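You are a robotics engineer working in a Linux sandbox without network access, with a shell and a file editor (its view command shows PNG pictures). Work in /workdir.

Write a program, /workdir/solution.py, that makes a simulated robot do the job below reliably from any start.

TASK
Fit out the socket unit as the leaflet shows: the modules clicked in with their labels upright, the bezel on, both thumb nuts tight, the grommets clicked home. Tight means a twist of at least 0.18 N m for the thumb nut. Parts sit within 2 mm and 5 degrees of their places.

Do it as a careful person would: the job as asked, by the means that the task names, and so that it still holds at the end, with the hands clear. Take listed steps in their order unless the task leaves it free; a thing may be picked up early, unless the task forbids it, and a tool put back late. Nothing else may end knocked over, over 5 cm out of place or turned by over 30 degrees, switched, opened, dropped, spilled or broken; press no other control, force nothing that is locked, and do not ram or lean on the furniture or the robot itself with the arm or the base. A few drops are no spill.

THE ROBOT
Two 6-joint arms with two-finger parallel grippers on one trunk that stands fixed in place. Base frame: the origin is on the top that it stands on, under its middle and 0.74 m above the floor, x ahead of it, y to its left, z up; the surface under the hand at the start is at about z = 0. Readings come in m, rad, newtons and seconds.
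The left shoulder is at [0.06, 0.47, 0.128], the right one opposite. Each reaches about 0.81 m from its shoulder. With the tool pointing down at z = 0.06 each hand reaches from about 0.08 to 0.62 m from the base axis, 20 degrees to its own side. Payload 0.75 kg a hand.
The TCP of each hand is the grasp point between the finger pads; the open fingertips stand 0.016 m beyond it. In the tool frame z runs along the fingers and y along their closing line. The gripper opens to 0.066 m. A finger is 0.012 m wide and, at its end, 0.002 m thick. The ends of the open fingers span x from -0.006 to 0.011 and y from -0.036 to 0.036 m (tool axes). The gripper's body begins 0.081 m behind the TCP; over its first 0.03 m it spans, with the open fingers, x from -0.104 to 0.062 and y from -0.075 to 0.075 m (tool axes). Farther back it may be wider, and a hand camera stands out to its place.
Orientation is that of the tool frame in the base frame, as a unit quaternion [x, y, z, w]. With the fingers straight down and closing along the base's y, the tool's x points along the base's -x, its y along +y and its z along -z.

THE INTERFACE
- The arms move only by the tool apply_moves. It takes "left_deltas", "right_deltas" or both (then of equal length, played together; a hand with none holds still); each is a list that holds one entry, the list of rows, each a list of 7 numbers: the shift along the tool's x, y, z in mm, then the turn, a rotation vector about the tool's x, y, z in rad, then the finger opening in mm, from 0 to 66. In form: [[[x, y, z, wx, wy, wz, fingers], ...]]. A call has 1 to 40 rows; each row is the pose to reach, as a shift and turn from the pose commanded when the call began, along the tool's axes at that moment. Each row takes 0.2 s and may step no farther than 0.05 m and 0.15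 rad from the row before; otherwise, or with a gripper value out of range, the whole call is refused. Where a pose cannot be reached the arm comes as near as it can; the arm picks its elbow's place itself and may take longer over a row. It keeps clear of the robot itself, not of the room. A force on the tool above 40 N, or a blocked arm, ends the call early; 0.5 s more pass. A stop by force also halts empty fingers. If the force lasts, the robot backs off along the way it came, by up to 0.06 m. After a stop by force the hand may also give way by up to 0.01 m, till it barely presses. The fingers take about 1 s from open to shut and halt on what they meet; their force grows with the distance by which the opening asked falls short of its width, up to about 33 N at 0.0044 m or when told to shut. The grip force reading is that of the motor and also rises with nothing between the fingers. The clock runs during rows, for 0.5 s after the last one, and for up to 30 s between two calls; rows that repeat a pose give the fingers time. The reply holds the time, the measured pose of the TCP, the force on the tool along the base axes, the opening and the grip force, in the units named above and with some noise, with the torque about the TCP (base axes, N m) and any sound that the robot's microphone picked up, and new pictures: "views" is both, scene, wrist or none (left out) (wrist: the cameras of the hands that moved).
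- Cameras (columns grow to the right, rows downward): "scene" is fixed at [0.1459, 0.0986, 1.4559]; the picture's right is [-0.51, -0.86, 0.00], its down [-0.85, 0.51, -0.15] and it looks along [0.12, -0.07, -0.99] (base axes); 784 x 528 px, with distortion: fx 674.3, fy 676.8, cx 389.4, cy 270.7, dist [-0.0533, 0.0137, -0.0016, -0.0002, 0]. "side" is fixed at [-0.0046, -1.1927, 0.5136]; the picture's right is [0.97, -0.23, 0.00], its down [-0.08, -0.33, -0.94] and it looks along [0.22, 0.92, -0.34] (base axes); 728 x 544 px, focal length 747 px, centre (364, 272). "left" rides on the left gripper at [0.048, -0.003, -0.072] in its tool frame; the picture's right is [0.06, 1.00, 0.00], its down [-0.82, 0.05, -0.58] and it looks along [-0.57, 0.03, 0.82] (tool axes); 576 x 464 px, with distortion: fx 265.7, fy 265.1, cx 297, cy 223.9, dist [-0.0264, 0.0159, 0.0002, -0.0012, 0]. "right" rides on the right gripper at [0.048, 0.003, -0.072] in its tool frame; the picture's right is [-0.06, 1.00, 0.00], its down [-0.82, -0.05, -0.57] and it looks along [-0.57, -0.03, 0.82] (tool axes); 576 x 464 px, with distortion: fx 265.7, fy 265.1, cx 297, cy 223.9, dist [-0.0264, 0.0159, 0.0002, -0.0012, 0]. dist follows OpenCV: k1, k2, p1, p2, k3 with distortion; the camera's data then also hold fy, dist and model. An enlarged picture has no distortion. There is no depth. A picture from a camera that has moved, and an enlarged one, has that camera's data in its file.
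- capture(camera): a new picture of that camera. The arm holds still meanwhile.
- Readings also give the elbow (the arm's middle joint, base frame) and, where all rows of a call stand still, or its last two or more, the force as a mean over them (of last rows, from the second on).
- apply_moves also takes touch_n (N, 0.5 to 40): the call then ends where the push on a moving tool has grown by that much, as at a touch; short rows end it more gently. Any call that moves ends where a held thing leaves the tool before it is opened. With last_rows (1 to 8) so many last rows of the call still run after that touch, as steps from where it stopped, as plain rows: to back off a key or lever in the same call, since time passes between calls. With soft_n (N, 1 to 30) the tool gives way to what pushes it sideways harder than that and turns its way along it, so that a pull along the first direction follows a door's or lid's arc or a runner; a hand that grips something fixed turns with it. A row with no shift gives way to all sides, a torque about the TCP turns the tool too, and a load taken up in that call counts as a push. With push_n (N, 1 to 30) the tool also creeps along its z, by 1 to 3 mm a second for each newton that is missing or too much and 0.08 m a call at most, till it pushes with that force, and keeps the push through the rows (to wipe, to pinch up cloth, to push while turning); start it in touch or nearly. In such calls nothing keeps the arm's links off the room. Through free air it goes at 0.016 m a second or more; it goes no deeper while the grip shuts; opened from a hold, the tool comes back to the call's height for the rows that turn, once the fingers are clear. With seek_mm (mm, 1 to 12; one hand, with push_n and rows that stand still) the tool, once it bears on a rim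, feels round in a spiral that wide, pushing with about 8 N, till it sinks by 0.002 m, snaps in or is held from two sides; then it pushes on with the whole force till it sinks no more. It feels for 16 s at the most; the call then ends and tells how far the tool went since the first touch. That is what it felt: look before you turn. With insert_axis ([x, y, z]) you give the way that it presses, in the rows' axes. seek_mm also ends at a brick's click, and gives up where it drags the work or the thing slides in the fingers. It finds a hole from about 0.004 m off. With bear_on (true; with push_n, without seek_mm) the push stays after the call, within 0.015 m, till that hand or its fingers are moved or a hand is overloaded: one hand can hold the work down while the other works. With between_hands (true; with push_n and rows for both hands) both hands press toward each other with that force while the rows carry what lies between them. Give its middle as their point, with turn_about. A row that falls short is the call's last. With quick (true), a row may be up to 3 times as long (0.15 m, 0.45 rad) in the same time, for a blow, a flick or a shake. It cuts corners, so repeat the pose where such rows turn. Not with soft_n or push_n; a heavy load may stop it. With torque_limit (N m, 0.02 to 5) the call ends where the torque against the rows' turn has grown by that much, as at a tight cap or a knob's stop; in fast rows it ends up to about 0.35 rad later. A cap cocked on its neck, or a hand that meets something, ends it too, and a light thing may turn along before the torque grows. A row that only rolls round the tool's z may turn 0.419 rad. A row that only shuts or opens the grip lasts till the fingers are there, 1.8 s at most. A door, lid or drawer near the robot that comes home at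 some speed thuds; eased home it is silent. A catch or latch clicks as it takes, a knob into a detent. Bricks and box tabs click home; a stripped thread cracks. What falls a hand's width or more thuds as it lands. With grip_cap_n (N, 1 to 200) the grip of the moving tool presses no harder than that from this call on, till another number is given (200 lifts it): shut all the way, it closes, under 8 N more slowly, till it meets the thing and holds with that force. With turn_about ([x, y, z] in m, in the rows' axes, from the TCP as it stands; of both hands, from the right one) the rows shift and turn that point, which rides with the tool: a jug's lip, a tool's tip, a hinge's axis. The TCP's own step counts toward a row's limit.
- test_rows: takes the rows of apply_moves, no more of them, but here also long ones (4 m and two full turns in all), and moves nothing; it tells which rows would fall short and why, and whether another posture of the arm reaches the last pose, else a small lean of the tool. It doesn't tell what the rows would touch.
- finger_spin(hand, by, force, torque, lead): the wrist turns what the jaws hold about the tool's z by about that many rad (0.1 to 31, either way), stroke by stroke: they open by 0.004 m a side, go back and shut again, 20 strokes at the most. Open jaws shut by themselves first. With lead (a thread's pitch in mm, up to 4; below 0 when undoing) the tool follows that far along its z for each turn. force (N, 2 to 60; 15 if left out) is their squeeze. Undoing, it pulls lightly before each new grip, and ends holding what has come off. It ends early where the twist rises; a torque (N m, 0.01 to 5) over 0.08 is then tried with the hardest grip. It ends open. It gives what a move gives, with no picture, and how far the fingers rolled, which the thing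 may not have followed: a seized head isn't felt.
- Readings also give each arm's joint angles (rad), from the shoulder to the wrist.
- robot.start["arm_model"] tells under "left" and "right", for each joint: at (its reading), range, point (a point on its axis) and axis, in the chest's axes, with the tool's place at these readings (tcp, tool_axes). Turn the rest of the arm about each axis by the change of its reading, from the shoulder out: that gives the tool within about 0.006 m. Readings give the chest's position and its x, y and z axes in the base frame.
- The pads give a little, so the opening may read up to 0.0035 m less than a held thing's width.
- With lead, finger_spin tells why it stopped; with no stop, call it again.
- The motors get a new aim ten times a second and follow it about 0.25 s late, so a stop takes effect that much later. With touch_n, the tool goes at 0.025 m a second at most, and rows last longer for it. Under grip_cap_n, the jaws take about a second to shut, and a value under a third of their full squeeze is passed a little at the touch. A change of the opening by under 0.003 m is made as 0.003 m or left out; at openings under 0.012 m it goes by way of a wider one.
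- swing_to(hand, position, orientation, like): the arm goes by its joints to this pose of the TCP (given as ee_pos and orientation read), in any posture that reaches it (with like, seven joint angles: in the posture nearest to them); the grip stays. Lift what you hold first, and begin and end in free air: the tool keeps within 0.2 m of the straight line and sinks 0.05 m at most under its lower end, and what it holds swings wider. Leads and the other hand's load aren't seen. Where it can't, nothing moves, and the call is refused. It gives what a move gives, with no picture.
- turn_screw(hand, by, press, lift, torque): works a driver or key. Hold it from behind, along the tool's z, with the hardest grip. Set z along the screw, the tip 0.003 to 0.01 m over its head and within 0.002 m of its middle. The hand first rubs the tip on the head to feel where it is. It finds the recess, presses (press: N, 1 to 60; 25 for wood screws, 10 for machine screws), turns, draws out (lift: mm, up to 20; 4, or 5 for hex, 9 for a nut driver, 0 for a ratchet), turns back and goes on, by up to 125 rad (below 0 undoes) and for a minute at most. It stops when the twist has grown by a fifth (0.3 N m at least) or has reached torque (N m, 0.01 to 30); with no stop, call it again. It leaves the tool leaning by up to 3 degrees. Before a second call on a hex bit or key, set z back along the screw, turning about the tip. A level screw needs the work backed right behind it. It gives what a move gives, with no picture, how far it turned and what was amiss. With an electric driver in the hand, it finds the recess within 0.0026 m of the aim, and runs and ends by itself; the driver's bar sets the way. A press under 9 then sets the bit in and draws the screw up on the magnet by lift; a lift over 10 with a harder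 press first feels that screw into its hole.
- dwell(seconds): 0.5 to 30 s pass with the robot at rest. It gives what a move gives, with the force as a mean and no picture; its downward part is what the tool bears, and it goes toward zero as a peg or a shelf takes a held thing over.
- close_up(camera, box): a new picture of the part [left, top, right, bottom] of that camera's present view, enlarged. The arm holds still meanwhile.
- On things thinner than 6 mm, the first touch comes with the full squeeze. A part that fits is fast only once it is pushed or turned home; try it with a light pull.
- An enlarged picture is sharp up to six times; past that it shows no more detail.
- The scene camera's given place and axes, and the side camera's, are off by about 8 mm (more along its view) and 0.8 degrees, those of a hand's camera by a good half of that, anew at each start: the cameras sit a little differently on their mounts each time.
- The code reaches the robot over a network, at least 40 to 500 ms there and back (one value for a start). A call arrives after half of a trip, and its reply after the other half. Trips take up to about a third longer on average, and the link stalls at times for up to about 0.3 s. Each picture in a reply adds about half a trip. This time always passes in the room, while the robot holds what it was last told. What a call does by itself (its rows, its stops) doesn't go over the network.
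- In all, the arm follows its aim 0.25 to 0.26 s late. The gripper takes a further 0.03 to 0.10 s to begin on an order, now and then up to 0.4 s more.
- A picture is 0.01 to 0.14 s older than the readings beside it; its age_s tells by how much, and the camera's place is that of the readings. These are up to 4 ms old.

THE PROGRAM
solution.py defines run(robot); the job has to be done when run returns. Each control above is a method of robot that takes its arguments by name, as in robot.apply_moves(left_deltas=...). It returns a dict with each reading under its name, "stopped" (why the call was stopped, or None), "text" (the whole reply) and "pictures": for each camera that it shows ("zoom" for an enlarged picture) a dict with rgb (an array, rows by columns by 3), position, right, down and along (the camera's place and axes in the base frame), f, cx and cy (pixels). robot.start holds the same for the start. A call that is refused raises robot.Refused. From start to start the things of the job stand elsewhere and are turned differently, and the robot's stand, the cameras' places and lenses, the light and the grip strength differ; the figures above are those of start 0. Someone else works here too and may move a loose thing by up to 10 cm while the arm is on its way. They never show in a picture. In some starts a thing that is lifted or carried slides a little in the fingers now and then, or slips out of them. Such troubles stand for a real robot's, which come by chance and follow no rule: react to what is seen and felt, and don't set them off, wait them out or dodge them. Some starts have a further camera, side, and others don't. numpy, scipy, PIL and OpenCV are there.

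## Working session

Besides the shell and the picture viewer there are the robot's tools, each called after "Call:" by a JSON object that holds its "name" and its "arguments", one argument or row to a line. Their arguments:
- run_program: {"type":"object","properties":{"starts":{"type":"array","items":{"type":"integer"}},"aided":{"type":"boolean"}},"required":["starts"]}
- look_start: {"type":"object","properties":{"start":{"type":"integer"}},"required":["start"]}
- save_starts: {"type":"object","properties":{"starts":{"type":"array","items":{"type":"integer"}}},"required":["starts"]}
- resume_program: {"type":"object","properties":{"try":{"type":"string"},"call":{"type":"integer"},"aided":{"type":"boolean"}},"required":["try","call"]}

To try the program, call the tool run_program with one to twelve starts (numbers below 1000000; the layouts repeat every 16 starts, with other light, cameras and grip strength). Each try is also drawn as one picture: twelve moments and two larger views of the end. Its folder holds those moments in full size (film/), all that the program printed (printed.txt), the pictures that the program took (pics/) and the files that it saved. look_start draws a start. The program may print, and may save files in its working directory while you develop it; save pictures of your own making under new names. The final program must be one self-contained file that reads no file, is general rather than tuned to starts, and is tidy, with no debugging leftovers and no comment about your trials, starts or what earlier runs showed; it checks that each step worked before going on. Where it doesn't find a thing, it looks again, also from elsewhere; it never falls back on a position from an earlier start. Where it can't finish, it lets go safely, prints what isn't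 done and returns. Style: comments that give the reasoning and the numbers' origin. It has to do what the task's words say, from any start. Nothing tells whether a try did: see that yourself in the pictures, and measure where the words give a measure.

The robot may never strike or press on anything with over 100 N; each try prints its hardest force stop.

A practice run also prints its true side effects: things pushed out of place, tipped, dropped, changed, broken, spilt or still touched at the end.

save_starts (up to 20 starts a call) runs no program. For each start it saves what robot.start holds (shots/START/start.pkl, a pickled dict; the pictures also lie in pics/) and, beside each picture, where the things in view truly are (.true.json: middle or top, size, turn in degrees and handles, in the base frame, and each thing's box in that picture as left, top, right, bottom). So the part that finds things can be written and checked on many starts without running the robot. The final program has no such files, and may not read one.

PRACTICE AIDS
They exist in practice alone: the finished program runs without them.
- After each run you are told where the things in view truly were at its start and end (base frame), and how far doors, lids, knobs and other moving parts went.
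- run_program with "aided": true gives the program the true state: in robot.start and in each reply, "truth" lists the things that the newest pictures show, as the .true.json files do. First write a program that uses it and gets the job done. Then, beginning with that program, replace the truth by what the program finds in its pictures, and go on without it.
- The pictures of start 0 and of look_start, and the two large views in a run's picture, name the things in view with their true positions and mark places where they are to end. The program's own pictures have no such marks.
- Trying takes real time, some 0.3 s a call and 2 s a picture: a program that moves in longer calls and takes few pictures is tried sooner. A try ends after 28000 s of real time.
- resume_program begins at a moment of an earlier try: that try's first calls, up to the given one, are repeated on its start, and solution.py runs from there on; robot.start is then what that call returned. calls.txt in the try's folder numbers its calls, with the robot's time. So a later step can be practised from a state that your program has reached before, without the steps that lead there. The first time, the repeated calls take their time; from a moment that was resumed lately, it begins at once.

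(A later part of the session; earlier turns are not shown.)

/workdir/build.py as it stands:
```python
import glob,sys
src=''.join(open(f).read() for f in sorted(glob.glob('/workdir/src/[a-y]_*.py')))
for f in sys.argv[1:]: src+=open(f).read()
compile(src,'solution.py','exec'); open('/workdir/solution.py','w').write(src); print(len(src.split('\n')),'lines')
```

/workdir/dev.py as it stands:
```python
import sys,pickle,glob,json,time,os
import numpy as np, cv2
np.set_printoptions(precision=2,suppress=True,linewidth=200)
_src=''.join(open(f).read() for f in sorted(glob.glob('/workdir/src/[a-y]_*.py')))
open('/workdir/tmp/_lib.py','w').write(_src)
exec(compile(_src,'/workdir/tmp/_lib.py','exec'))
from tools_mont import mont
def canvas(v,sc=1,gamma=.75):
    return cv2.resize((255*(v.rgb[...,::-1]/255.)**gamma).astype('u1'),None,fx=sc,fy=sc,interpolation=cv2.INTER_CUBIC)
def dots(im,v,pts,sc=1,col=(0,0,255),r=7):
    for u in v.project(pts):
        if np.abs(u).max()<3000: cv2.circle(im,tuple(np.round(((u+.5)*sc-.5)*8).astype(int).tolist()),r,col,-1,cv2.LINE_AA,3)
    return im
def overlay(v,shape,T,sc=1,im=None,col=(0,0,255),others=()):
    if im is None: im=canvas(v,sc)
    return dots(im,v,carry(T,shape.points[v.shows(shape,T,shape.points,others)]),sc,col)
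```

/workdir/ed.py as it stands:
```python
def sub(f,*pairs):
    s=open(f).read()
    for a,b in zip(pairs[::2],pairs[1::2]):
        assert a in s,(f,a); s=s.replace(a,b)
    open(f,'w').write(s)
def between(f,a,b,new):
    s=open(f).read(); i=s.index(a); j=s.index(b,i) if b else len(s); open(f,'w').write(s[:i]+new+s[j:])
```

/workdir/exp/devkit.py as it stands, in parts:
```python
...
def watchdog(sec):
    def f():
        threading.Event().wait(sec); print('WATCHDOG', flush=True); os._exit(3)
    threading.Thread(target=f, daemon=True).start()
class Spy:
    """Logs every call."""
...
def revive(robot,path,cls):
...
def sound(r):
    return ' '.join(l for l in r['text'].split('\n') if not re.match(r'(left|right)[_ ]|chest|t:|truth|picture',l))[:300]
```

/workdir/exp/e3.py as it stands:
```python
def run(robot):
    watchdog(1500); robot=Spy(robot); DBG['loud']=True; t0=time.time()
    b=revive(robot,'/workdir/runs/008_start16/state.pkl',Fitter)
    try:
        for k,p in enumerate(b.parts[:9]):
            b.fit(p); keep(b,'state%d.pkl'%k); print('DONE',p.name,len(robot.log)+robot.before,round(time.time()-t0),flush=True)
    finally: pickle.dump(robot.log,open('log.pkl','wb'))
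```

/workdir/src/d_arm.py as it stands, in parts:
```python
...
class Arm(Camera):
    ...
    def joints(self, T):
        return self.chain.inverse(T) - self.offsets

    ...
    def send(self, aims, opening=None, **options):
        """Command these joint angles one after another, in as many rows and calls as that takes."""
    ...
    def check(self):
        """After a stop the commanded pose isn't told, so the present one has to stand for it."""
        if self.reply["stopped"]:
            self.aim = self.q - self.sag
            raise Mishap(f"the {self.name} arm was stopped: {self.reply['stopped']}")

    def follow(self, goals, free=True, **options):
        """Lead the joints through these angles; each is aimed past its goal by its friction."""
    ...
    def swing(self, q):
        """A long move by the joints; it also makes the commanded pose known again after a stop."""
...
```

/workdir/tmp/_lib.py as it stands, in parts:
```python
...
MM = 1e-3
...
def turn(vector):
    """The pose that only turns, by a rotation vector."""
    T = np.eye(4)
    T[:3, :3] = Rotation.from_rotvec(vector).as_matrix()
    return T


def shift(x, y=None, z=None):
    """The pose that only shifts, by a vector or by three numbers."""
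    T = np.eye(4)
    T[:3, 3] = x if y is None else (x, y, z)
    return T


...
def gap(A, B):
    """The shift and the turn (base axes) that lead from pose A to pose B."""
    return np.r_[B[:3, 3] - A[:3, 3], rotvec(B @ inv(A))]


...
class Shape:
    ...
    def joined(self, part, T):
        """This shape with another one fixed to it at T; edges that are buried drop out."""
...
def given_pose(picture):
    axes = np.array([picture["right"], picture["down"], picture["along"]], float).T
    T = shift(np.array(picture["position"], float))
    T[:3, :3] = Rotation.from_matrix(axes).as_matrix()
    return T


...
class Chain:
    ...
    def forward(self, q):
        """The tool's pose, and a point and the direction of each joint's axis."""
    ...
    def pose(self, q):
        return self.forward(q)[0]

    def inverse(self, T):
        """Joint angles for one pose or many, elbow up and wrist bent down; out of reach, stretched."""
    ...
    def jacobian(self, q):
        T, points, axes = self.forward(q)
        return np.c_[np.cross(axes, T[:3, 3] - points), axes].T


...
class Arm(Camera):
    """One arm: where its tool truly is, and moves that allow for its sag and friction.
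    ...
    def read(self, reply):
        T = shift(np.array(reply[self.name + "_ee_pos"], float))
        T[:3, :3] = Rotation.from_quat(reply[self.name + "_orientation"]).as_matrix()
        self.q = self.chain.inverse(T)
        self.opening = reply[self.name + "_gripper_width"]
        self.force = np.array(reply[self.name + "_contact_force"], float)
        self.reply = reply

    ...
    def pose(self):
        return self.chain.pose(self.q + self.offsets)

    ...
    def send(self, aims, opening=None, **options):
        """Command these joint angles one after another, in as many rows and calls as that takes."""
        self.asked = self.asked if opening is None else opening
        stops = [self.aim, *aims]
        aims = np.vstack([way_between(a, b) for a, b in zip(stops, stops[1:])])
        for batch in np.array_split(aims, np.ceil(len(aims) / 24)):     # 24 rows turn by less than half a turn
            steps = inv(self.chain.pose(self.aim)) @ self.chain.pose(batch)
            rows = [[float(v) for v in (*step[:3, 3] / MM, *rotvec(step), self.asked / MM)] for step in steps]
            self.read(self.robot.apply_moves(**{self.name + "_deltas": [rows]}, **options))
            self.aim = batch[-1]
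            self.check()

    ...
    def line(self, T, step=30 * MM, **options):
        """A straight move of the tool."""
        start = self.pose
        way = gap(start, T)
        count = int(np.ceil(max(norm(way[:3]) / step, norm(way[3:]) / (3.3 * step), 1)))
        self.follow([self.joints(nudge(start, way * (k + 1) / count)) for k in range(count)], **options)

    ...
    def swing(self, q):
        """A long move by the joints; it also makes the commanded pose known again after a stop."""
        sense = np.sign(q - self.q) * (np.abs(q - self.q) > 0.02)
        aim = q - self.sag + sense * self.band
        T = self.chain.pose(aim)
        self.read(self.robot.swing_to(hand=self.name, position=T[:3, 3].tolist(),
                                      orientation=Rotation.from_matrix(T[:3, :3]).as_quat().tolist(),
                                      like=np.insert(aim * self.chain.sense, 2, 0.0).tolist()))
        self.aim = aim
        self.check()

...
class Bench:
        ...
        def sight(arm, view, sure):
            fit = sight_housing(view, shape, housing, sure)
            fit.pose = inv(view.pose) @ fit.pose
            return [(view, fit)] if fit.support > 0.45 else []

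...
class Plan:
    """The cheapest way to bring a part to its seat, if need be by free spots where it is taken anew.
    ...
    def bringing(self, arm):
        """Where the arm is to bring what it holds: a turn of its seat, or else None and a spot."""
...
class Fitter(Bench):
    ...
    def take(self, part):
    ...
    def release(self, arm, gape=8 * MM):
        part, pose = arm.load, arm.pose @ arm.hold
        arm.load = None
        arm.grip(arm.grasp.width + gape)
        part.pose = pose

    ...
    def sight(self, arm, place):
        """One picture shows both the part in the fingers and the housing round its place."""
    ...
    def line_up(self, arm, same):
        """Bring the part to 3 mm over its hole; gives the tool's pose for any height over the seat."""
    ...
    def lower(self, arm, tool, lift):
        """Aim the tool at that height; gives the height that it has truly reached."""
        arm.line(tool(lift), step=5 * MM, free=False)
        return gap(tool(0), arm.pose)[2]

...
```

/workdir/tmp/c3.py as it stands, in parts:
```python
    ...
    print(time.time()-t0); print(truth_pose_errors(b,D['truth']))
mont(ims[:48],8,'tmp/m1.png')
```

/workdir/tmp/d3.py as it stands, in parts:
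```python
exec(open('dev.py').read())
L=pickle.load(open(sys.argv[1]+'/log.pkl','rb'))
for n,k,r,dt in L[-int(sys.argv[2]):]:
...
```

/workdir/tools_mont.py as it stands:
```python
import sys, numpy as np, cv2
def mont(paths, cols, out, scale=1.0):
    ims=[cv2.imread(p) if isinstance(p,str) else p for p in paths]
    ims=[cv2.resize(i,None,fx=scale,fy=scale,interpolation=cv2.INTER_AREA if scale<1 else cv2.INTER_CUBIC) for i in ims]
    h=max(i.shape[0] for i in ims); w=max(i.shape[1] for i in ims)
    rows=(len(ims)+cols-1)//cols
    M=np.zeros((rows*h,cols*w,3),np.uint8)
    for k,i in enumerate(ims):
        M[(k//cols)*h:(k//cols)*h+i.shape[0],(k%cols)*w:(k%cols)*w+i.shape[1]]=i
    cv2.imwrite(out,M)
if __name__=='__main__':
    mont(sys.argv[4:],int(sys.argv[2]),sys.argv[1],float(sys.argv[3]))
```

View /workdir/runs/011_start16/film.png

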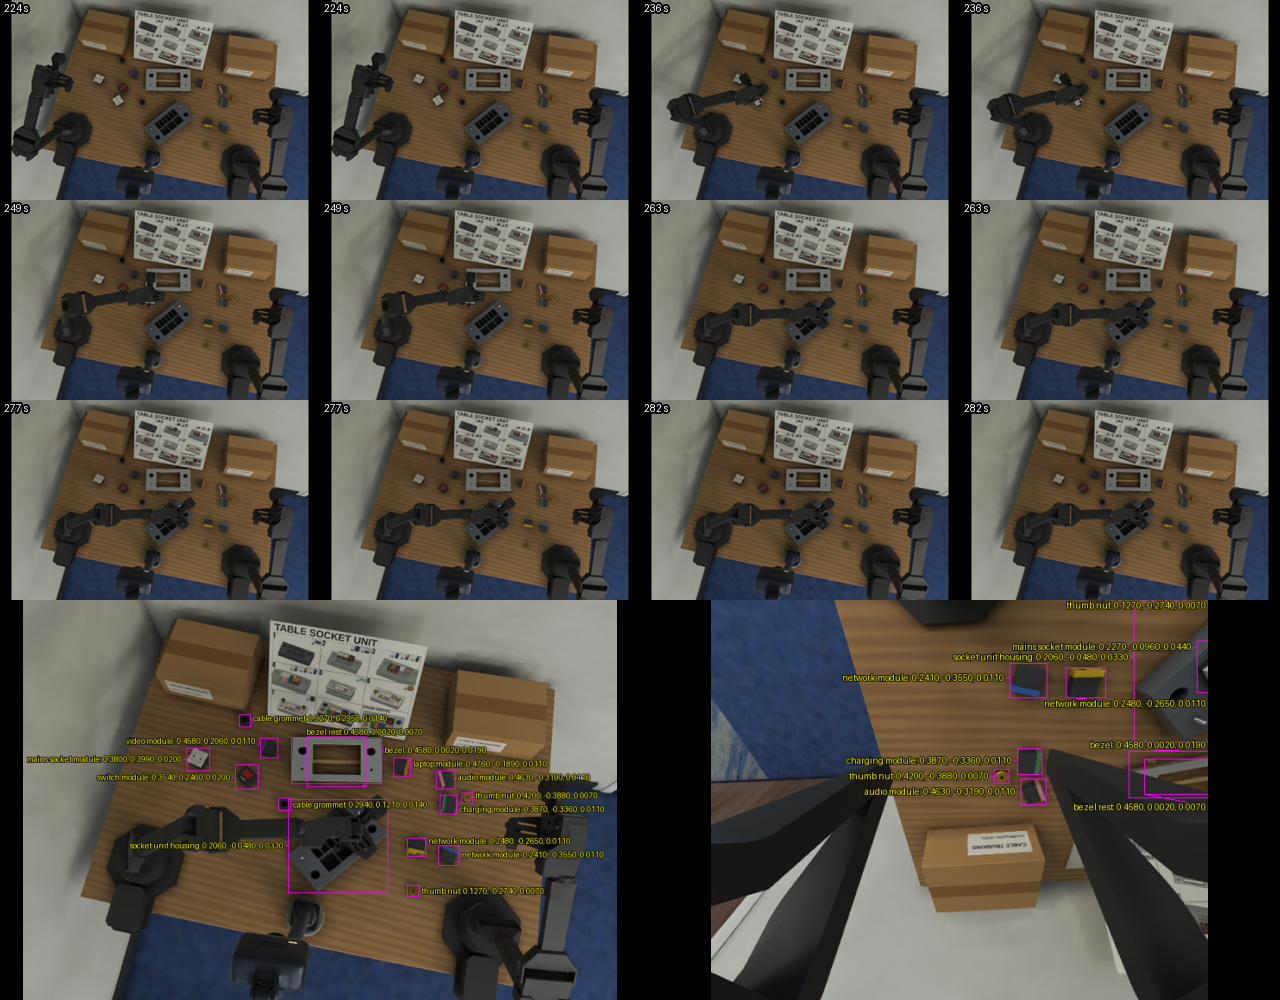

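```bash
cd /workdir; cat > tmp/d4.py <<'E'
exec(open('dev.py').read())
import matplotlib; matplotlib.use('Agg'); import matplotlib.pyplot as plt
def rec(path,start,aims=None):
    L=pickle.load(open(path+'/log.pkl','rb')); class_=type('R',(),{})(); class_.start=start
    arms={h:Arm(class_,h) for h in('left','right')}; out={h:[] for h in arms}
    if aims: 
        for h in arms: arms[h].aim=aims[h]
    for n,k,r,dt in L:
        if n=='swing_to':
            a=arms[k['hand']]; T=shift(np.array(k['position'])); T[:3,:3]=Rotation.from_quat(k['orientation']).as_matrix(); a.aim=a.chain.inverse(T)
        elif n=='apply_moves':
            h=[a for a in k if 'deltas' in a][0].split('_')[0]; a=arms[h]; row=np.array(k[h+'_deltas'][0][-1]); a.aim=a.chain.inverse(a.chain.pose(a.aim)@shift(row[:3]*MM)@turn(row[3:6]))
        else: continue
        a.read(r)
        if r['stopped']: a.aim=a.q; continue
        tau=a.chain.jacobian(a.q).T@np.r_[a.force,r[a.name+'_moment']]
        out[a.name].append(np.r_[a.aim-a.q,tau,a.q])
    return {h:np.array(v) for h,v in out.items()}
fig,ax=plt.subplots(2,6,figsize=(18,6))
st=pickle.load(open('runs/008_start16/state.pkl','rb'))
for path,start,aims in (('runs/007_start16',st['start'],None),('runs/007_start20',pickle.load(open('shots/4/start.pkl','rb')),None),('runs/011_start16',st['start'],dict(left=st['arms'][0]['aim'],right=st['arms'][1]['aim']))):
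    D=rec(path,start,aims)
    for i,h in enumerate(D):
        if len(D[h])<3: continue
        for j in range(6): ax[i,j].plot(D[h][:,j]*1000,D[h][:,6+j],'.')
        print(path,h,[np.round(np.polyfit(D[h][:,j],D[h][:,6+j],1),2) for j in range(6)])
plt.tight_layout(); plt.savefig('tmp/m1.png',dpi=80)
E
timeout 100 python tmp/d4.py
```

```text
Traceback (most recent call last):
  File "/workdir/tmp/d4.py", line 2, in <module>
    import matplotlib; matplotlib.use('Agg'); import matplotlib.pyplot as plt
    ^^^^^^^^^^^^^^^^^
ModuleNotFoundError: No module named 'matplotlib'
```

View /workdir/tmp/m1.png

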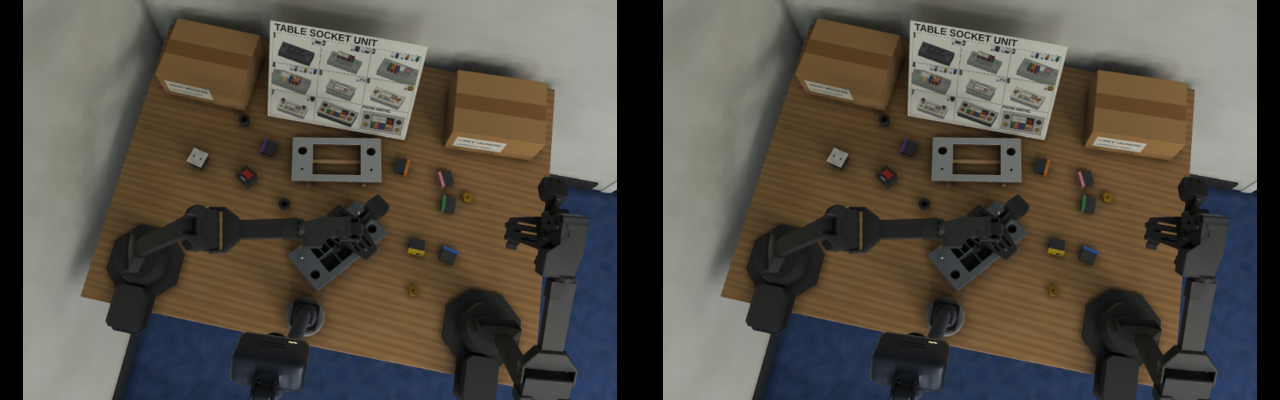

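```bash
cd /workdir; cat >> dev.py <<'E'
def plot(series,size=(260,260),title=''):
    im=np.full((size[1],size[0],3),255,'u1'); P=np.vstack([np.c_[x,y] for x,y in series]); lo,hi=P.min(0),P.max(0)+1e-9
    f=lambda p:tuple(int(v) for v in (15+(p[0]-lo[0])/(hi[0]-lo[0])*(size[0]-30),size[1]-15-(p[1]-lo[1])/(hi[1]-lo[1])*(size[1]-45)))
    cv2.line(im,f((0,lo[1])),f((0,hi[1])),(200,200,200)); cv2.line(im,f((lo[0],0)),f((hi[0],0)),(200,200,200)); cv2.rectangle(im,(0,0),(size[0]-1,size[1]-1),(0,0,0))
    for (x,y),c in zip(series,[(255,0,0),(0,140,0),(0,0,255),(0,0,0),(200,0,200),(0,160,200)]*5):
        for p in zip(x,y): cv2.circle(im,f(p),2,c,-1)
    cv2.putText(im,'%s x %.3g..%.3g y %.3g..%.3g'%(title,lo[0],hi[0],lo[1],hi[1]),(3,14),0,.38,(0,0,0)); return im
E
python - <<'E'
s=open('/workdir/tmp/d4.py').read()
s=s.replace("import matplotlib; matplotlib.use('Agg'); import matplotlib.pyplot as plt\n","").replace("fig,ax=plt.subplots(2,6,figsize=(18,6))","ax={}").replace("ax[i,j].plot(D[h][:,j]*1000,D[h][:,6+j],'.')","ax.setdefault((i,j),[]).append((D[h][:,j]*1000,D[h][:,6+j]))").replace("plt.tight_layout(); plt.savefig('tmp/m1.png',dpi=80)","mont([plot(ax[k]) for k in sorted(ax)],6,'tmp/m1.png')")
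open('/workdir/tmp/d4.py','w').write(s)
E
timeout 100 python tmp/d4.py
```

```text
runs/007_start16 left [array([-36.37,  -0.04]), array([-44.66,  -0.29]), array([-186.71,   -1.43]), array([-12.28,   0.06]), array([0.65, 0.1 ]), array([-1.41, -0.  ])]
runs/007_start16 right [array([-20.97,  -0.04]), array([-0.69,  0.24]), array([-220.16,   -1.49]), array([ 4.84, -0.  ]), array([122.52,  -0.09]), array([-2.24, -0.01])]
runs/007_start20 left [array([139.71,  -0.  ]), array([23.4 ,  0.74]), array([-233.  ,   -1.68]), array([6.12, 0.08]), array([129.25,  -0.07]), array([-1.51, -0.02])]
runs/007_start20 right [array([-79.49,  -0.22]), array([32.99,  1.14]), array([-290.92,   -2.3 ]), array([12.88,  0.02]), array([294.84,   0.17]), array([-2.51,  0.  ])]
runs/011_start16 left [array([-33.39,  -0.06]), array([-144.01,   -3.52]), array([-238.96,   -2.  ]), array([-16.6 ,   0.03]), array([6.78, 0.02]), array([-1.77, -0.  ])]
```

View /workdir/tmp/m1.png

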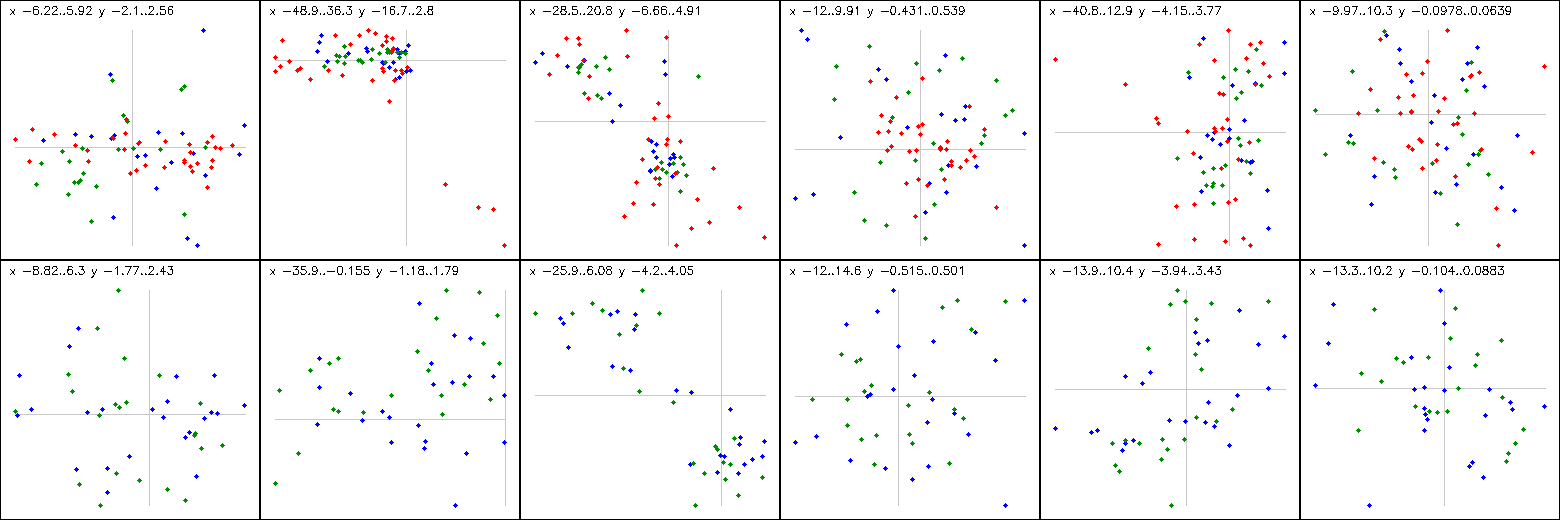

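```bash
cd /workdir; python - <<'E'
s=open('/workdir/tmp/d4.py').read()
s=s.replace("tau=a.chain.jacobian(a.q).T@np.r_[a.force,r[a.name+'_moment']]","J=a.chain.jacobian(a.q); Jw=np.cross(J[3:].T,a.chain.forward(a.q)[1][4]-a.chain.forward(a.q)[1]); tau=np.r_[(Jw@a.force)[:3] if sys.argv[1]=='w' else (J[:3].T@a.force)[:3],(J[3:].T@r[a.name+'_moment'])[3:]]")
s=s.replace("mont([plot(ax[k]) for k in sorted(ax)],6,'tmp/m1.png')","mont([plot(ax[k]) for k in sorted(ax)][:6],6,'tmp/m%s.png'%sys.argv[1])")
open('/workdir/tmp/d4.py','w').write(s)
E
timeout 100 python tmp/d4.py w; timeout 100 python tmp/d4.py t >/dev/null; python tools_mont.py tmp/m1.png 1 1 tmp/mw.png tmp/mt.png
```

```text
runs/007_start16 left [array([-19.77,  -0.1 ]), array([-99.47,  -0.99]), array([-88.96,  -0.77]), array([-10.74,  -0.02]), array([-26.17,  -0.03]), array([-1.41, -0.  ])]
runs/007_start16 right [array([-11.41,  -0.01]), array([-120.69,   -1.21]), array([-114.18,   -0.71]), array([-10.92,  -0.02]), array([-31.37,  -0.03]), array([-2.24, -0.01])]
runs/007_start20 left [array([8.77, 0.06]), array([-105.66,   -0.92]), array([-117.9 ,   -0.75]), array([-11.02,   0.02]), array([-30.8 ,  -0.05]), array([-1.51, -0.02])]
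runs/007_start20 right [array([-42.9 ,  -0.05]), array([-120.35,   -1.28]), array([-82.26,  -0.68]), array([-12.57,  -0.01]), array([-32.66,  -0.06]), array([-2.51,  0.  ])]
runs/011_start16 left [array([-9.38, -0.08]), array([-216.86,   -4.53]), array([-151.94,   -1.6 ]), array([-14.71,   0.01]), array([-23.19,   0.06]), array([-1.77, -0.  ])]
```

View /workdir/tmp/m1.png

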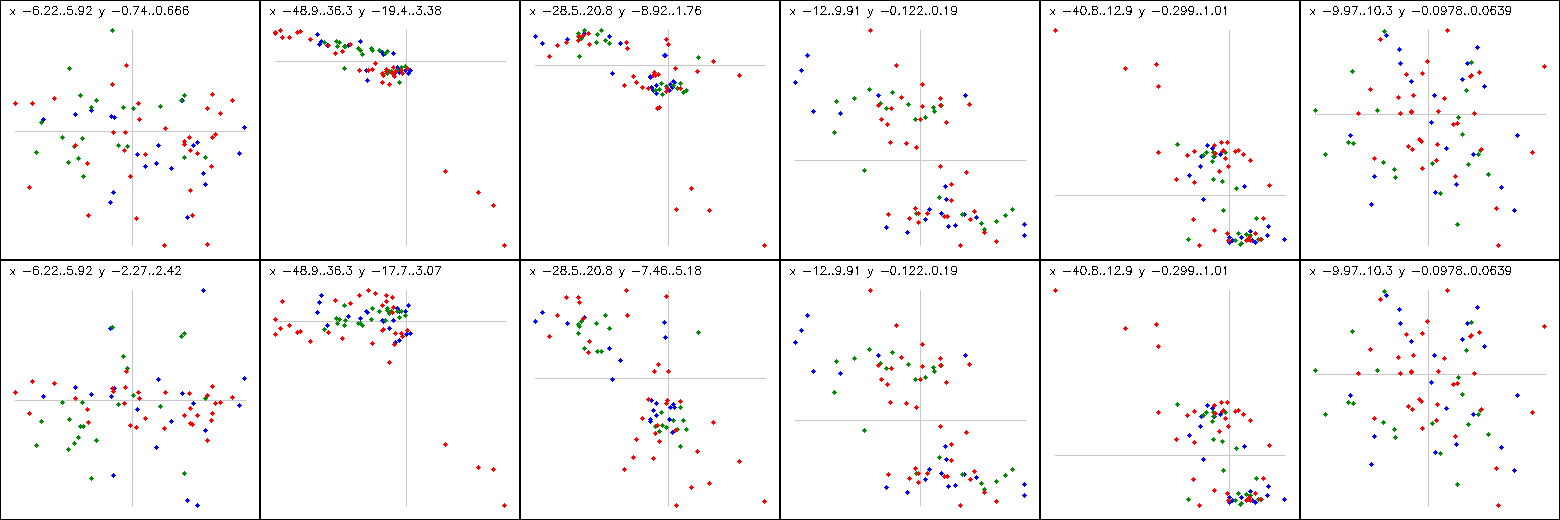

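```bash
cd /workdir; python - <<'E'
exec(open('ed.py').read())
sub('src/d_arm.py','''        """After a stop the commanded pose isn't told, so the present one has to stand for it."""
        if self.reply["stopped"]:
            self.aim = self.q - self.sag
''','''        """After a stop, the pose that the arm has got to is the commanded one."""
        if self.reply["stopped"]:
            self.aim = self.q
''')
E
cat > exp/e4.py <<'E'
def run(robot):
    watchdog(900); robot=Spy(robot); t0=time.time()
    b=revive(robot,'/workdir/runs/008_start16/state.pkl',Fitter)
    K=np.array([300,400,300,15,28,10.])
    def show(tag):
        w=np.r_[arm.force,arm.reply[arm.name+'_moment']]
        print(tag,gap(tool(0),arm.pose)*1000,w,'e',(arm.aim+arm.sag-arm.q)*1000,'tau',arm.chain.jacobian(arm.q).T@w,sound(arm.reply))
    for k,p in enumerate(b.parts[:3]):
        arm=b.take(p); same,spot=Plan(b,p).bringing(arm); print(p.name,arm.name,arm.grasp.yaw,arm.grasp.lean)
        tool=b.line_up(arm,same)
        b.lower(arm,tool,22*MM); b.lower(arm,tool,12*MM); show('low')
        down=(-arm.pose[2,:3]).tolist()
        try:
          if k==0:
            for F in (8,12,16,20,24,28,32):
                q=arm.joints(tool(gap(tool(0),arm.pose)[2])); d=arm.chain.jacobian(q).T@np.array([0,0,-F,0,0,0])/K
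                arm.send([q-arm.sag+d+arm.band*np.tanh(d/.005)]); show(F)
                if 'snap' in arm.reply['text']: break
          elif k==1:
            arm.send([arm.aim]*15,push_n=28,insert_axis=down); show('push')
          else:
            arm.send([arm.aim]*5,push_n=28,insert_axis=down,seek_mm=2); show('seek')
        except Exception as e: print(repr(e)); show('exc')
        arm.send([arm.aim]*2); show('after')
        arm.aim=arm.q-arm.sag if k else arm.aim
        if k==0: arm.follow([arm.q],free=False)
        b.sight(arm,(b.housing.pose@p.seat)[:3,3]); print('part at',gap(b.housing.pose@p.seat@same,arm.pose@arm.hold)*1000)
        b.release(arm); arm.line(tool(50*MM),free=False); show('up'); arm.swing(arm.joints(tool(70*MM)))
        p.fitted=True; b.housing.shape=b.housing.shape.joined(p.shape,p.seat@same)
E
python build.py exp/devkit.py exp/e4.py
```

```text
1699 lines
```

Call:
{"name": "resume_program", "arguments": {
  "try": "008_start16",
  "call": 83
}}

```text
start 16: the program crashed; ended at 332 s after 73 calls; force stops 1, the hardest at 40 N; side effects: unit housing is still touched; picture: runs/012_start16/film.png
truly, at the start (base frame, m): socket unit housing middle [0.206, -0.048, 0.033], turned 140.0 degrees; bezel middle [0.458, 0.002, 0.019], turned -80.0 degrees; mains socket module middle [0.275, 0.257, 0.02], turned -133.0 degrees; mains socket module middle [0.38, 0.399, 0.02], turned -103.0 degrees; switch module middle [0.354, 0.246, 0.02], turned 59.0 degrees; charging module middle [0.387, -0.336, 0.011], turned -89.0 degrees; laptop module middle [0.476, -0.189, 0.011], turned 85.0 degrees; video module middle [0.458, 0.206, 0.011], turned -99.0 degrees; network module middle [0.241, -0.355, 0.011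], turned 166.0 degrees; network module middle [0.248, -0.265, 0.011], turned -1.0 degrees; audio module middle [0.463, -0.319, 0.011], turned -67.0 degrees; thumb nut middle [0.127, -0.274, 0.007], turned 79.0 degrees; cable grommet middle [0.527, 0.295, 0.014], turned -19.0 degrees; thumb nut middle [0.42, -0.388, 0.007], turned 173.0 degrees; cable grommet middle [0.294, 0.121, 0.014], turned 79.0 degrees; bezel rest middle [0.458, 0.002, 0.007], turned -80.0 degrees
truly, at the end (base frame, m): socket unit housing middle [0.206, -0.048, 0.033], turned 140.0 degrees; bezel middle [0.458, 0.002, 0.019], turned -80.0 degrees; mains socket module middle [0.227, -0.095, 0.045], turned 140.0 degrees; mains socket module middle [0.191, -0.066, 0.054], turned 140.0 degrees; switch module middle [0.354, 0.246, 0.02], turned 59.0 degrees; charging module middle [0.387, -0.336, 0.011], turned -89.0 degrees; laptop module middle [0.476, -0.189, 0.011], turned 85.0 degrees; video module middle [0.458, 0.206, 0.011], turned -99.0 degrees; network module middle [0.241, -0.355, 0.011], turned 166.0 degrees; network module middle [0.248, -0.265, 0.011], turned -1.0 degrees; audio module middle [0.463, -0.319, 0.011], turned -67.0 degrees; thumb nut middle [0.127, -0.274, 0.007], turned 79.0 degrees; cable grommet middle [0.527, 0.295, 0.014], turned -19.0 degrees; thumb nut middle [0.42, -0.388, 0.007], turned 173.0 degrees; cable grommet middle [0.294, 0.121, 0.014], turned 79.0 degrees; bezel rest middle [0.458, 0.002, 0.007], turned -80.0 degrees
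 tau [-0.   -9.07 -6.22  0.43 -1.96  0.1 ] 
28 [-0.48  0.13 10.22 -2.71  7.11 -2.18] [ 2.3  -5.7  15.4  -0.69 -0.38 -0.12] e [ -1.74  56.68  33.8  -15.58  41.16  -4.63] tau [  0.23 -10.09  -7.29   0.49  -2.5    0.11] 
32 [-0.47  0.25 10.08 -3.06 11.56 -2.48] [ 3.   -6.7  16.3  -0.65 -0.45 -0.18] e [ -3.39  62.38  38.38 -13.78  45.53  -7.23] tau [  0.4  -10.66  -7.83   0.64  -2.74   0.19] 
after [-0.56  0.26  9.97 -0.5  12.7  -2.21] [ 3.3  -6.4  16.   -0.66 -0.45 -0.15] e [ -3.39  59.79  43.15 -13.2   40.58  -7.5 ] tau [  0.65 -10.48  -7.68   0.7   -2.69   0.16] 
part at [ -0.48   0.47  10.6  -37.25 -16.11   0.8 ]
up [-0.91  0.37 51.31 -1.75 -0.31 -5.28] [-5.2  18.   -4.4  -0.21 -0.12  0.06] e [  4.82  20.25 -15.17  -1.87   7.71   0.07] tau [ 0.1   2.57  4.5   0.01  3.6  -0.06] 
second mains module left 0 0
low [ 0.07 -0.24 18.76 -3.77 -0.25  3.68] [ 1.3  -7.6  12.1   0.41 -0.13  0.02] e [  0.21  20.45  17.45   2.47 -15.54   7.52] tau [-0.28 -6.63 -5.   -0.11 -1.2  -0.04] 
push [ -0.67   0.41  17.47 -22.28  -3.69  -1.99] [-1.8   6.4  31.7   0.77 -0.09 -0.06] e [  0.77  41.92 -26.39   3.85  25.45   1.05] tau [ -0.18 -16.38  -7.41  -0.19   1.86   0.01] 
after [ -0.67   0.41  17.37 -22.28  -3.69  -2.01] [-0.7   8.2  31.2   0.68 -0.05  0.01] e [  0.77  41.87 -26.64   3.86  25.75   1.03] tau [  0.71 -16.12  -7.01   0.05   2.06  -0.05] 
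part at [ -0.48   0.39  17.31 -52.74 -28.94  -4.75]
Traceback (most recent call last):
  File "solution.py", line 1697, in run
    b.release(arm); arm.line(tool(50*MM),free=False); show('up'); arm.swing(arm.joints(tool(70*MM)))
    ~~~~~~~~~^^^^^
  File "solution.py", line 1492, in release
    arm.grip(arm.grasp.width + gape)
    ~~~~~~~~^^^^^^^^^^^^^^^^^^^^^^^^
  File "solution.py", line 705, in grip
    self.send([self.aim] * rows, min(opening, WIDE), **options)
    ~~~~~~~~~^^^^^^^^^^^^^^^^^^^^^^^^^^^^^^^^^^^^^^^^^^^^^^^^^^
  File "solution.py", line 653, in send
    self.check()
    ~~~~~~~~~~^^
  File "solution.py", line 659, in check
    raise Mishap(f"the {self.name} arm was stopped: {self.reply['stopped']}")
<run_path>.Mishap: the left arm was stopped: stopped in row 1 (left hand): the force on the tool passed its limit at 40 N (the readings are from after the stop); the commanded pose is now the measured one
```

```bash
cd /workdir; head -9 runs/012_start16/printed.txt; python tools_mont.py tmp/m1.png 4 1.2 $(ls runs/012_start16/dbg*.jpg | tail -16 | sed -n '3,6p;13,16p')
```

```text
first mains module left 0 12
low [-0.2  -0.51 11.58 -5.28 -0.69 -6.32] [  2.3  -11.2    5.1    0.23   0.02   0.04] e [ 2.7  16.68 -1.29  3.77  6.55 -7.75] tau [-0.52 -3.35 -4.07 -0.03 -2.2  -0.02] 
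8 [-0.11 -0.4  11.38 -7.49  0.37 -2.24] [ 2.4  -8.6   5.6  -0.46 -0.26 -0.02] e [-0.2  30.    4.34 -5.9  26.75 -1.32] tau [-0.09 -4.25 -4.42  0.21 -2.47  0.01] 
12 [-0.21 -0.4  11.38 -7.5   0.37 -2.24] [ 1.1  -0.3   5.2  -0.63 -0.29 -0.08] e [-0.03 36.3   9.34 -9.25 31.26 -1.2 ] tau [ 0.49 -3.75 -2.55  0.37 -0.98  0.06] 
16 [ 0.01  0.01 10.74 -5.99  4.11 -2.37] [  7.6  -22.7   14.2   -0.05  -0.33  -0.07] e [-1.76 41.37 13.67 -8.67 34.99 -3.67] tau [  0.44  -9.7  -10.33   0.73  -5.34   0.12] 
20 [-0.1   0.12 10.53 -7.83  4.84 -2.7 ] [  7.4  -22.5   16.1   -0.34  -0.37  -0.03] e [ -2.07  49.63  14.97 -10.55  42.27  -4.23] tau [  0.4  -11.09 -11.22   0.68  -5.65   0.06] 
24 [-0.48  0.13 10.22 -2.71  7.11 -2.18] [ 1.2  -3.5  13.9  -0.66 -0.43 -0.1 ] e [ -1.73  50.67  28.64 -12.52  37.18  -4.52] tau [-0.   -9.07 -6.22  0.43 -1.96  0.1 ] 
28 [-0.48  0.13 10.22 -2.71  7.11 -2.18] [ 2.3  -5.7  15.4  -0.69 -0.38 -0.12] e [ -1.74  56.68  33.8  -15.58  41.16  -4.63] tau [  0.23 -10.09  -7.29   0.49  -2.5    0.11] 
32 [-0.47  0.25 10.08 -3.06 11.56 -2.48] [ 3.   -6.7  16.3  -0.65 -0.45 -0.18] e [ -3.39  62.38  38.38 -13.78  45.53  -7.23] tau [  0.4  -10.66  -7.83   0.64  -2.74   0.19] 
```

View /workdir/tmp/m1.png

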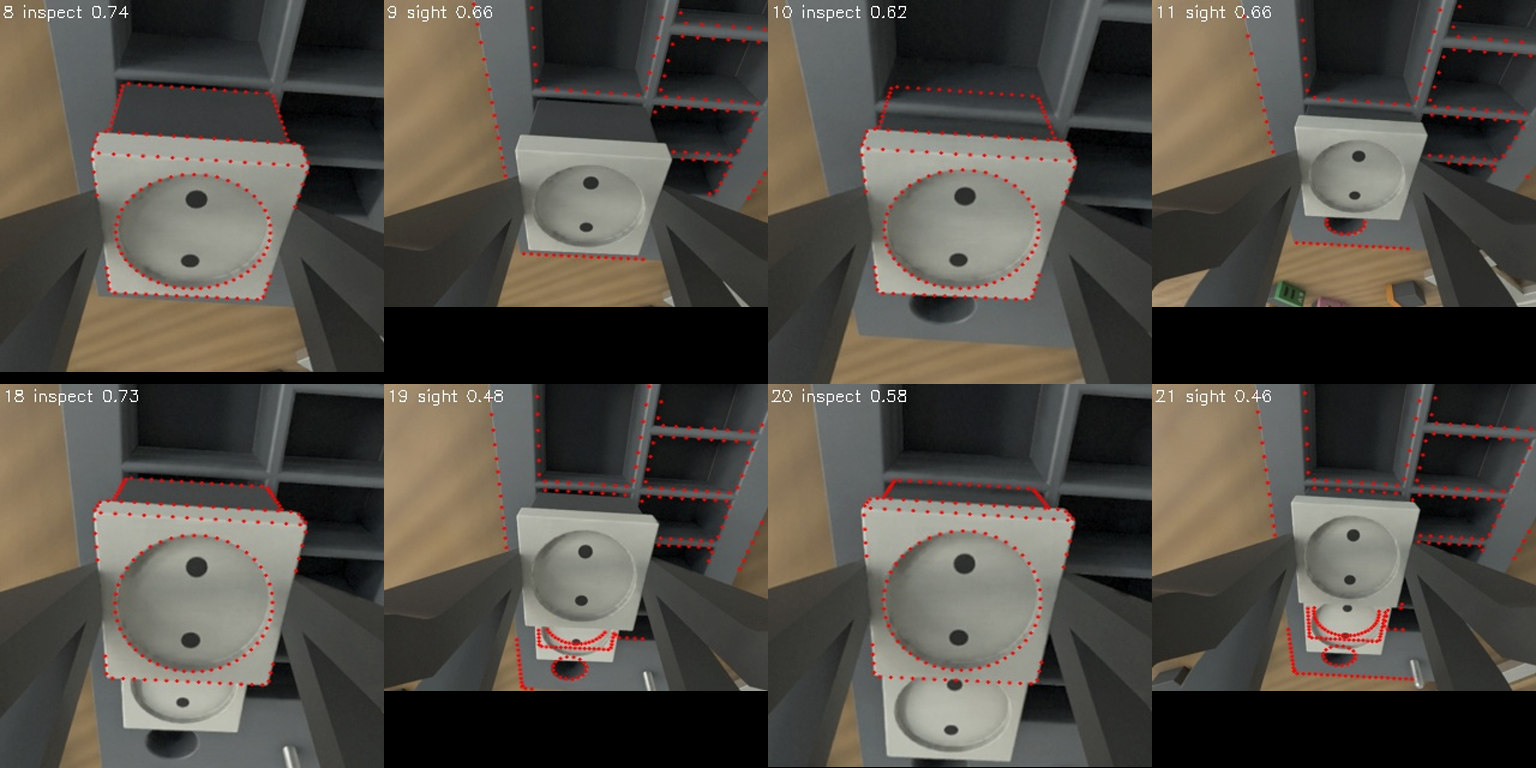

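```bash
cd /workdir; cat > tmp/d5.py <<'E'
exec(open('dev.py').read())
def rec(path,start,aims=None,upto=None):
    L=pickle.load(open(path+'/log.pkl','rb'))[:upto]; class_=type('R',(),{})(); class_.start=start
    arms={h:Arm(class_,h) for h in('left','right')}; out={h:[] for h in arms}
    if aims: 
        for h in arms: arms[h].aim=aims[h]
    for n,k,r,dt in L:
        if n=='swing_to':
            a=arms[k['hand']]; T=shift(np.array(k['position'])); T[:3,:3]=Rotation.from_quat(k['orientation']).as_matrix(); old=a.aim; a.aim=a.chain.inverse(T); d=a.aim-old
        elif n=='apply_moves':
            h=[a for a in k if 'deltas' in a][0].split('_')[0]; a=arms[h]; rows=np.array(k[h+'_deltas'][0]); qs=[a.aim]+[a.chain.inverse(a.chain.pose(a.aim)@shift(row[:3]*MM)@turn(row[3:6])) for row in rows]; a.aim=qs[-1]; d=qs[-1]-qs[max(len(qs)-3,0)]
        else: continue
        a.read(r)
        if r['stopped']: a.aim=a.q; continue
        T,P,A=a.chain.forward(a.q); J=a.chain.jacobian(a.q); Jw=np.cross(A,P[4]-P)
        tau=np.r_[(Jw@a.force)[:3],(A@r[a.name+'_moment'])[3:]]
        lev=lambda p:np.cross(A,p-P)[:,2]
        out[a.name].append(dict(e=a.aim-a.q,tau=tau,d=d,g=np.array([lev(P[2]),lev(P[4]),lev(T[:3,3])]),q=a.q))
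    return out
st=pickle.load(open('runs/008_start16/state.pkl','rb')); ims=[]
sets=[rec('runs/007_start16',st['start']),rec('runs/007_start20',pickle.load(open('shots/4/start.pkl','rb')))]
x=rec('runs/011_start16',st['start'],dict(left=st['arms'][0]['aim'],right=st['arms'][1]['aim']),-14); sets[0]['left']+=x['left']
for j in range(6):
    for S in sets:
        for h,D in S.items():
            D=[d for d in D if abs(d['d'][j])>.02]
            e=np.array([d['e'][j] for d in D])*1000; tau=np.array([d['tau'][j] for d in D]); s=np.sign([d['d'][j] for d in D]); g=np.array([d['g'][:,j] for d in D])
            G={0:0*g[:,0],1:g@(.35,.35,.3),2:g@(0,.6,.4)}.get(j,g[:,2])
            A=np.c_[np.ones(len(e)),G,s,s*np.abs(G)]; c=np.linalg.lstsq(A,e,rcond=None)[0]; ct=np.linalg.lstsq(A,tau,rcond=None)[0]
            B=np.c_[np.ones(len(e)),G,tau]; cb=np.linalg.lstsq(B,e,rcond=None)[0]
            print(j,h[0],len(e),'e~',c,'res %.1f'%np.std(e-A@c),' tau~',ct,'res %.2f'%np.std(tau-A@ct),' e~tau',cb,'res %.1f'%np.std(e-B@cb))
            if h=='left' and S is sets[0]: ims.append(plot([(G[s>0],e[s>0]),(G[s<0],e[s<0])]))
mont(ims,6,'tmp/m1.png')
E
timeout 100 python tmp/d5.py
```

```text
0 l 20 e~ [0.26 0.   2.23 0.  ] res 2.5  tau~ [-0.04  0.   -0.07  0.  ] res 0.18  e~tau [-0.08  0.   -8.71] res 2.9
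0 r 17 e~ [-0.53  0.    3.72  0.  ] res 2.2  tau~ [-0.02  0.   -0.05  0.  ] res 0.13  e~tau [-0.92  0.   -8.31] res 4.2
0 l 15 e~ [-1.72  0.    1.24  0.  ] res 1.7  tau~ [ 0.03  0.   -0.03  0.  ] res 0.23  e~tau [-2.03  0.    1.66] res 2.1
0 r 16 e~ [-0.63  0.    3.37  0.  ] res 1.8  tau~ [-0.04  0.   -0.18  0.  ] res 0.21  e~tau [-0.96  0.   -7.66] res 3.2
1 l 23 e~ [ 0.38 55.6   1.91 37.59] res 3.2  tau~ [-0.11 -2.56 -0.71 -3.05] res 0.22  e~tau [ 0.73 38.33 -8.06] res 3.9
1 r 15 e~ [-2.38 44.85  5.43 18.48] res 2.2  tau~ [ 0.16 -0.65 -0.51 -2.61] res 0.26  e~tau [-1.58 38.08 -8.38] res 1.8
1 l 16 e~ [-0.3  49.83  4.87 24.74] res 1.7  tau~ [ 0.69  0.36  0.14 -5.23] res 0.28  e~tau [ 0.41 39.74 -7.82] res 2.8
1 r 14 e~ [-1.03 47.31  4.7  24.93] res 2.6  tau~ [-0.06 -1.61 -0.98 -2.27] res 0.28  e~tau [-0.37 37.67 -7.49] res 2.6
2 l 18 e~ [-10.69  -5.72   4.81  19.5 ] res 5.7  tau~ [ 0.   -0.79 -2.05  3.22] res 0.25  e~tau [-14.4  -23.99  -8.94] res 6.9
2 r 16 e~ [ 7.6  51.29 -2.58 40.85] res 3.4  tau~ [ 0.04 -0.32  0.58 -6.02] res 0.18  e~tau [ 6.92 45.44 -7.54] res 4.1
2 l 21 e~ [12.43 67.04 -1.39 33.66] res 5.1  tau~ [ -0.68  -2.84   1.75 -10.27] res 0.28  e~tau [ 6.19 43.44 -6.78] res 4.6
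2 r 17 e~ [-22.07 -50.15  18.49 -36.81] res 4.0  tau~ [  0.47   1.63   2.45 -11.14] res 0.28  e~tau [-32.39 -81.17  -6.82] res 5.5
3 l 10 e~ [-1.57 19.35  4.56 19.35] res 3.3  tau~ [ 0.   -0.18 -0.07 -0.18] res 0.02  e~tau [ -1.43  35.6  -45.03] res 3.4
3 r 14 e~ [ 0.16 35.83  2.85 29.07] res 2.4  tau~ [-0.01 -0.05 -0.08 -0.17] res 0.02  e~tau [  0.15  37.38 -53.8 ] res 2.2
3 l 18 e~ [ 1.61 40.49  2.07  6.77] res 2.1  tau~ [-0.   -0.07 -0.09  0.18] res 0.01  e~tau [  1.62  41.31 -30.03] res 2.2
3 r 16 e~ [-0.62 30.51  3.66  5.15] res 2.3  tau~ [ 0.    0.03 -0.07 -0.32] res 0.03  e~tau [ -0.41  31.58 -39.04] res 2.4
4 l 22 e~ [  1.09  17.2    7.04 -35.78] res 4.1  tau~ [ 0.01  0.24 -0.26 -0.2 ] res 0.02  e~tau [  1.35   9.02 -21.84] res 4.3
4 r 21 e~ [ 0.55 19.02  0.85 93.13] res 3.5  tau~ [ 0.    0.04 -0.27  0.23] res 0.02  e~tau [ -0.17  37.65 -17.83] res 3.8
4 l 16 e~ [-0.42 14.    4.   11.53] res 2.5  tau~ [-0.01 -0.48 -0.26  0.34] res 0.02  e~tau [ -0.46  15.29 -16.75] res 2.4
4 r 17 e~ [-1.37 39.85  2.45 -0.74] res 2.1  tau~ [ 0.01 -0.59 -0.22  0.78] res 0.06  e~tau [ -1.14  37.56 -10.16] res 2.4
5 l 22 e~ [ 1.1   0.    0.63 -0.  ] res 4.1  tau~ [-0.  0. -0.  0.] res 0.04  e~tau [  1.11   0.   -27.12] res 4.0
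5 r 17 e~ [-3.    0.    3.94  0.  ] res 4.9  tau~ [-0.01  0.   -0.02 -0.  ] res 0.03  e~tau [ -2.68   0.   -54.76] res 5.7
5 l 18 e~ [-2.65  0.    4.55  0.  ] res 2.7  tau~ [-0.02  0.   -0.   -0.  ] res 0.03  e~tau [ -2.12   0.   -55.82] res 4.7
5 r 18 e~ [-0.65  0.    3.59  0.  ] res 4.0  tau~ [ 0.  0. -0. -0.] res 0.04  e~tau [  0.28   0.   -35.31] res 5.1
```

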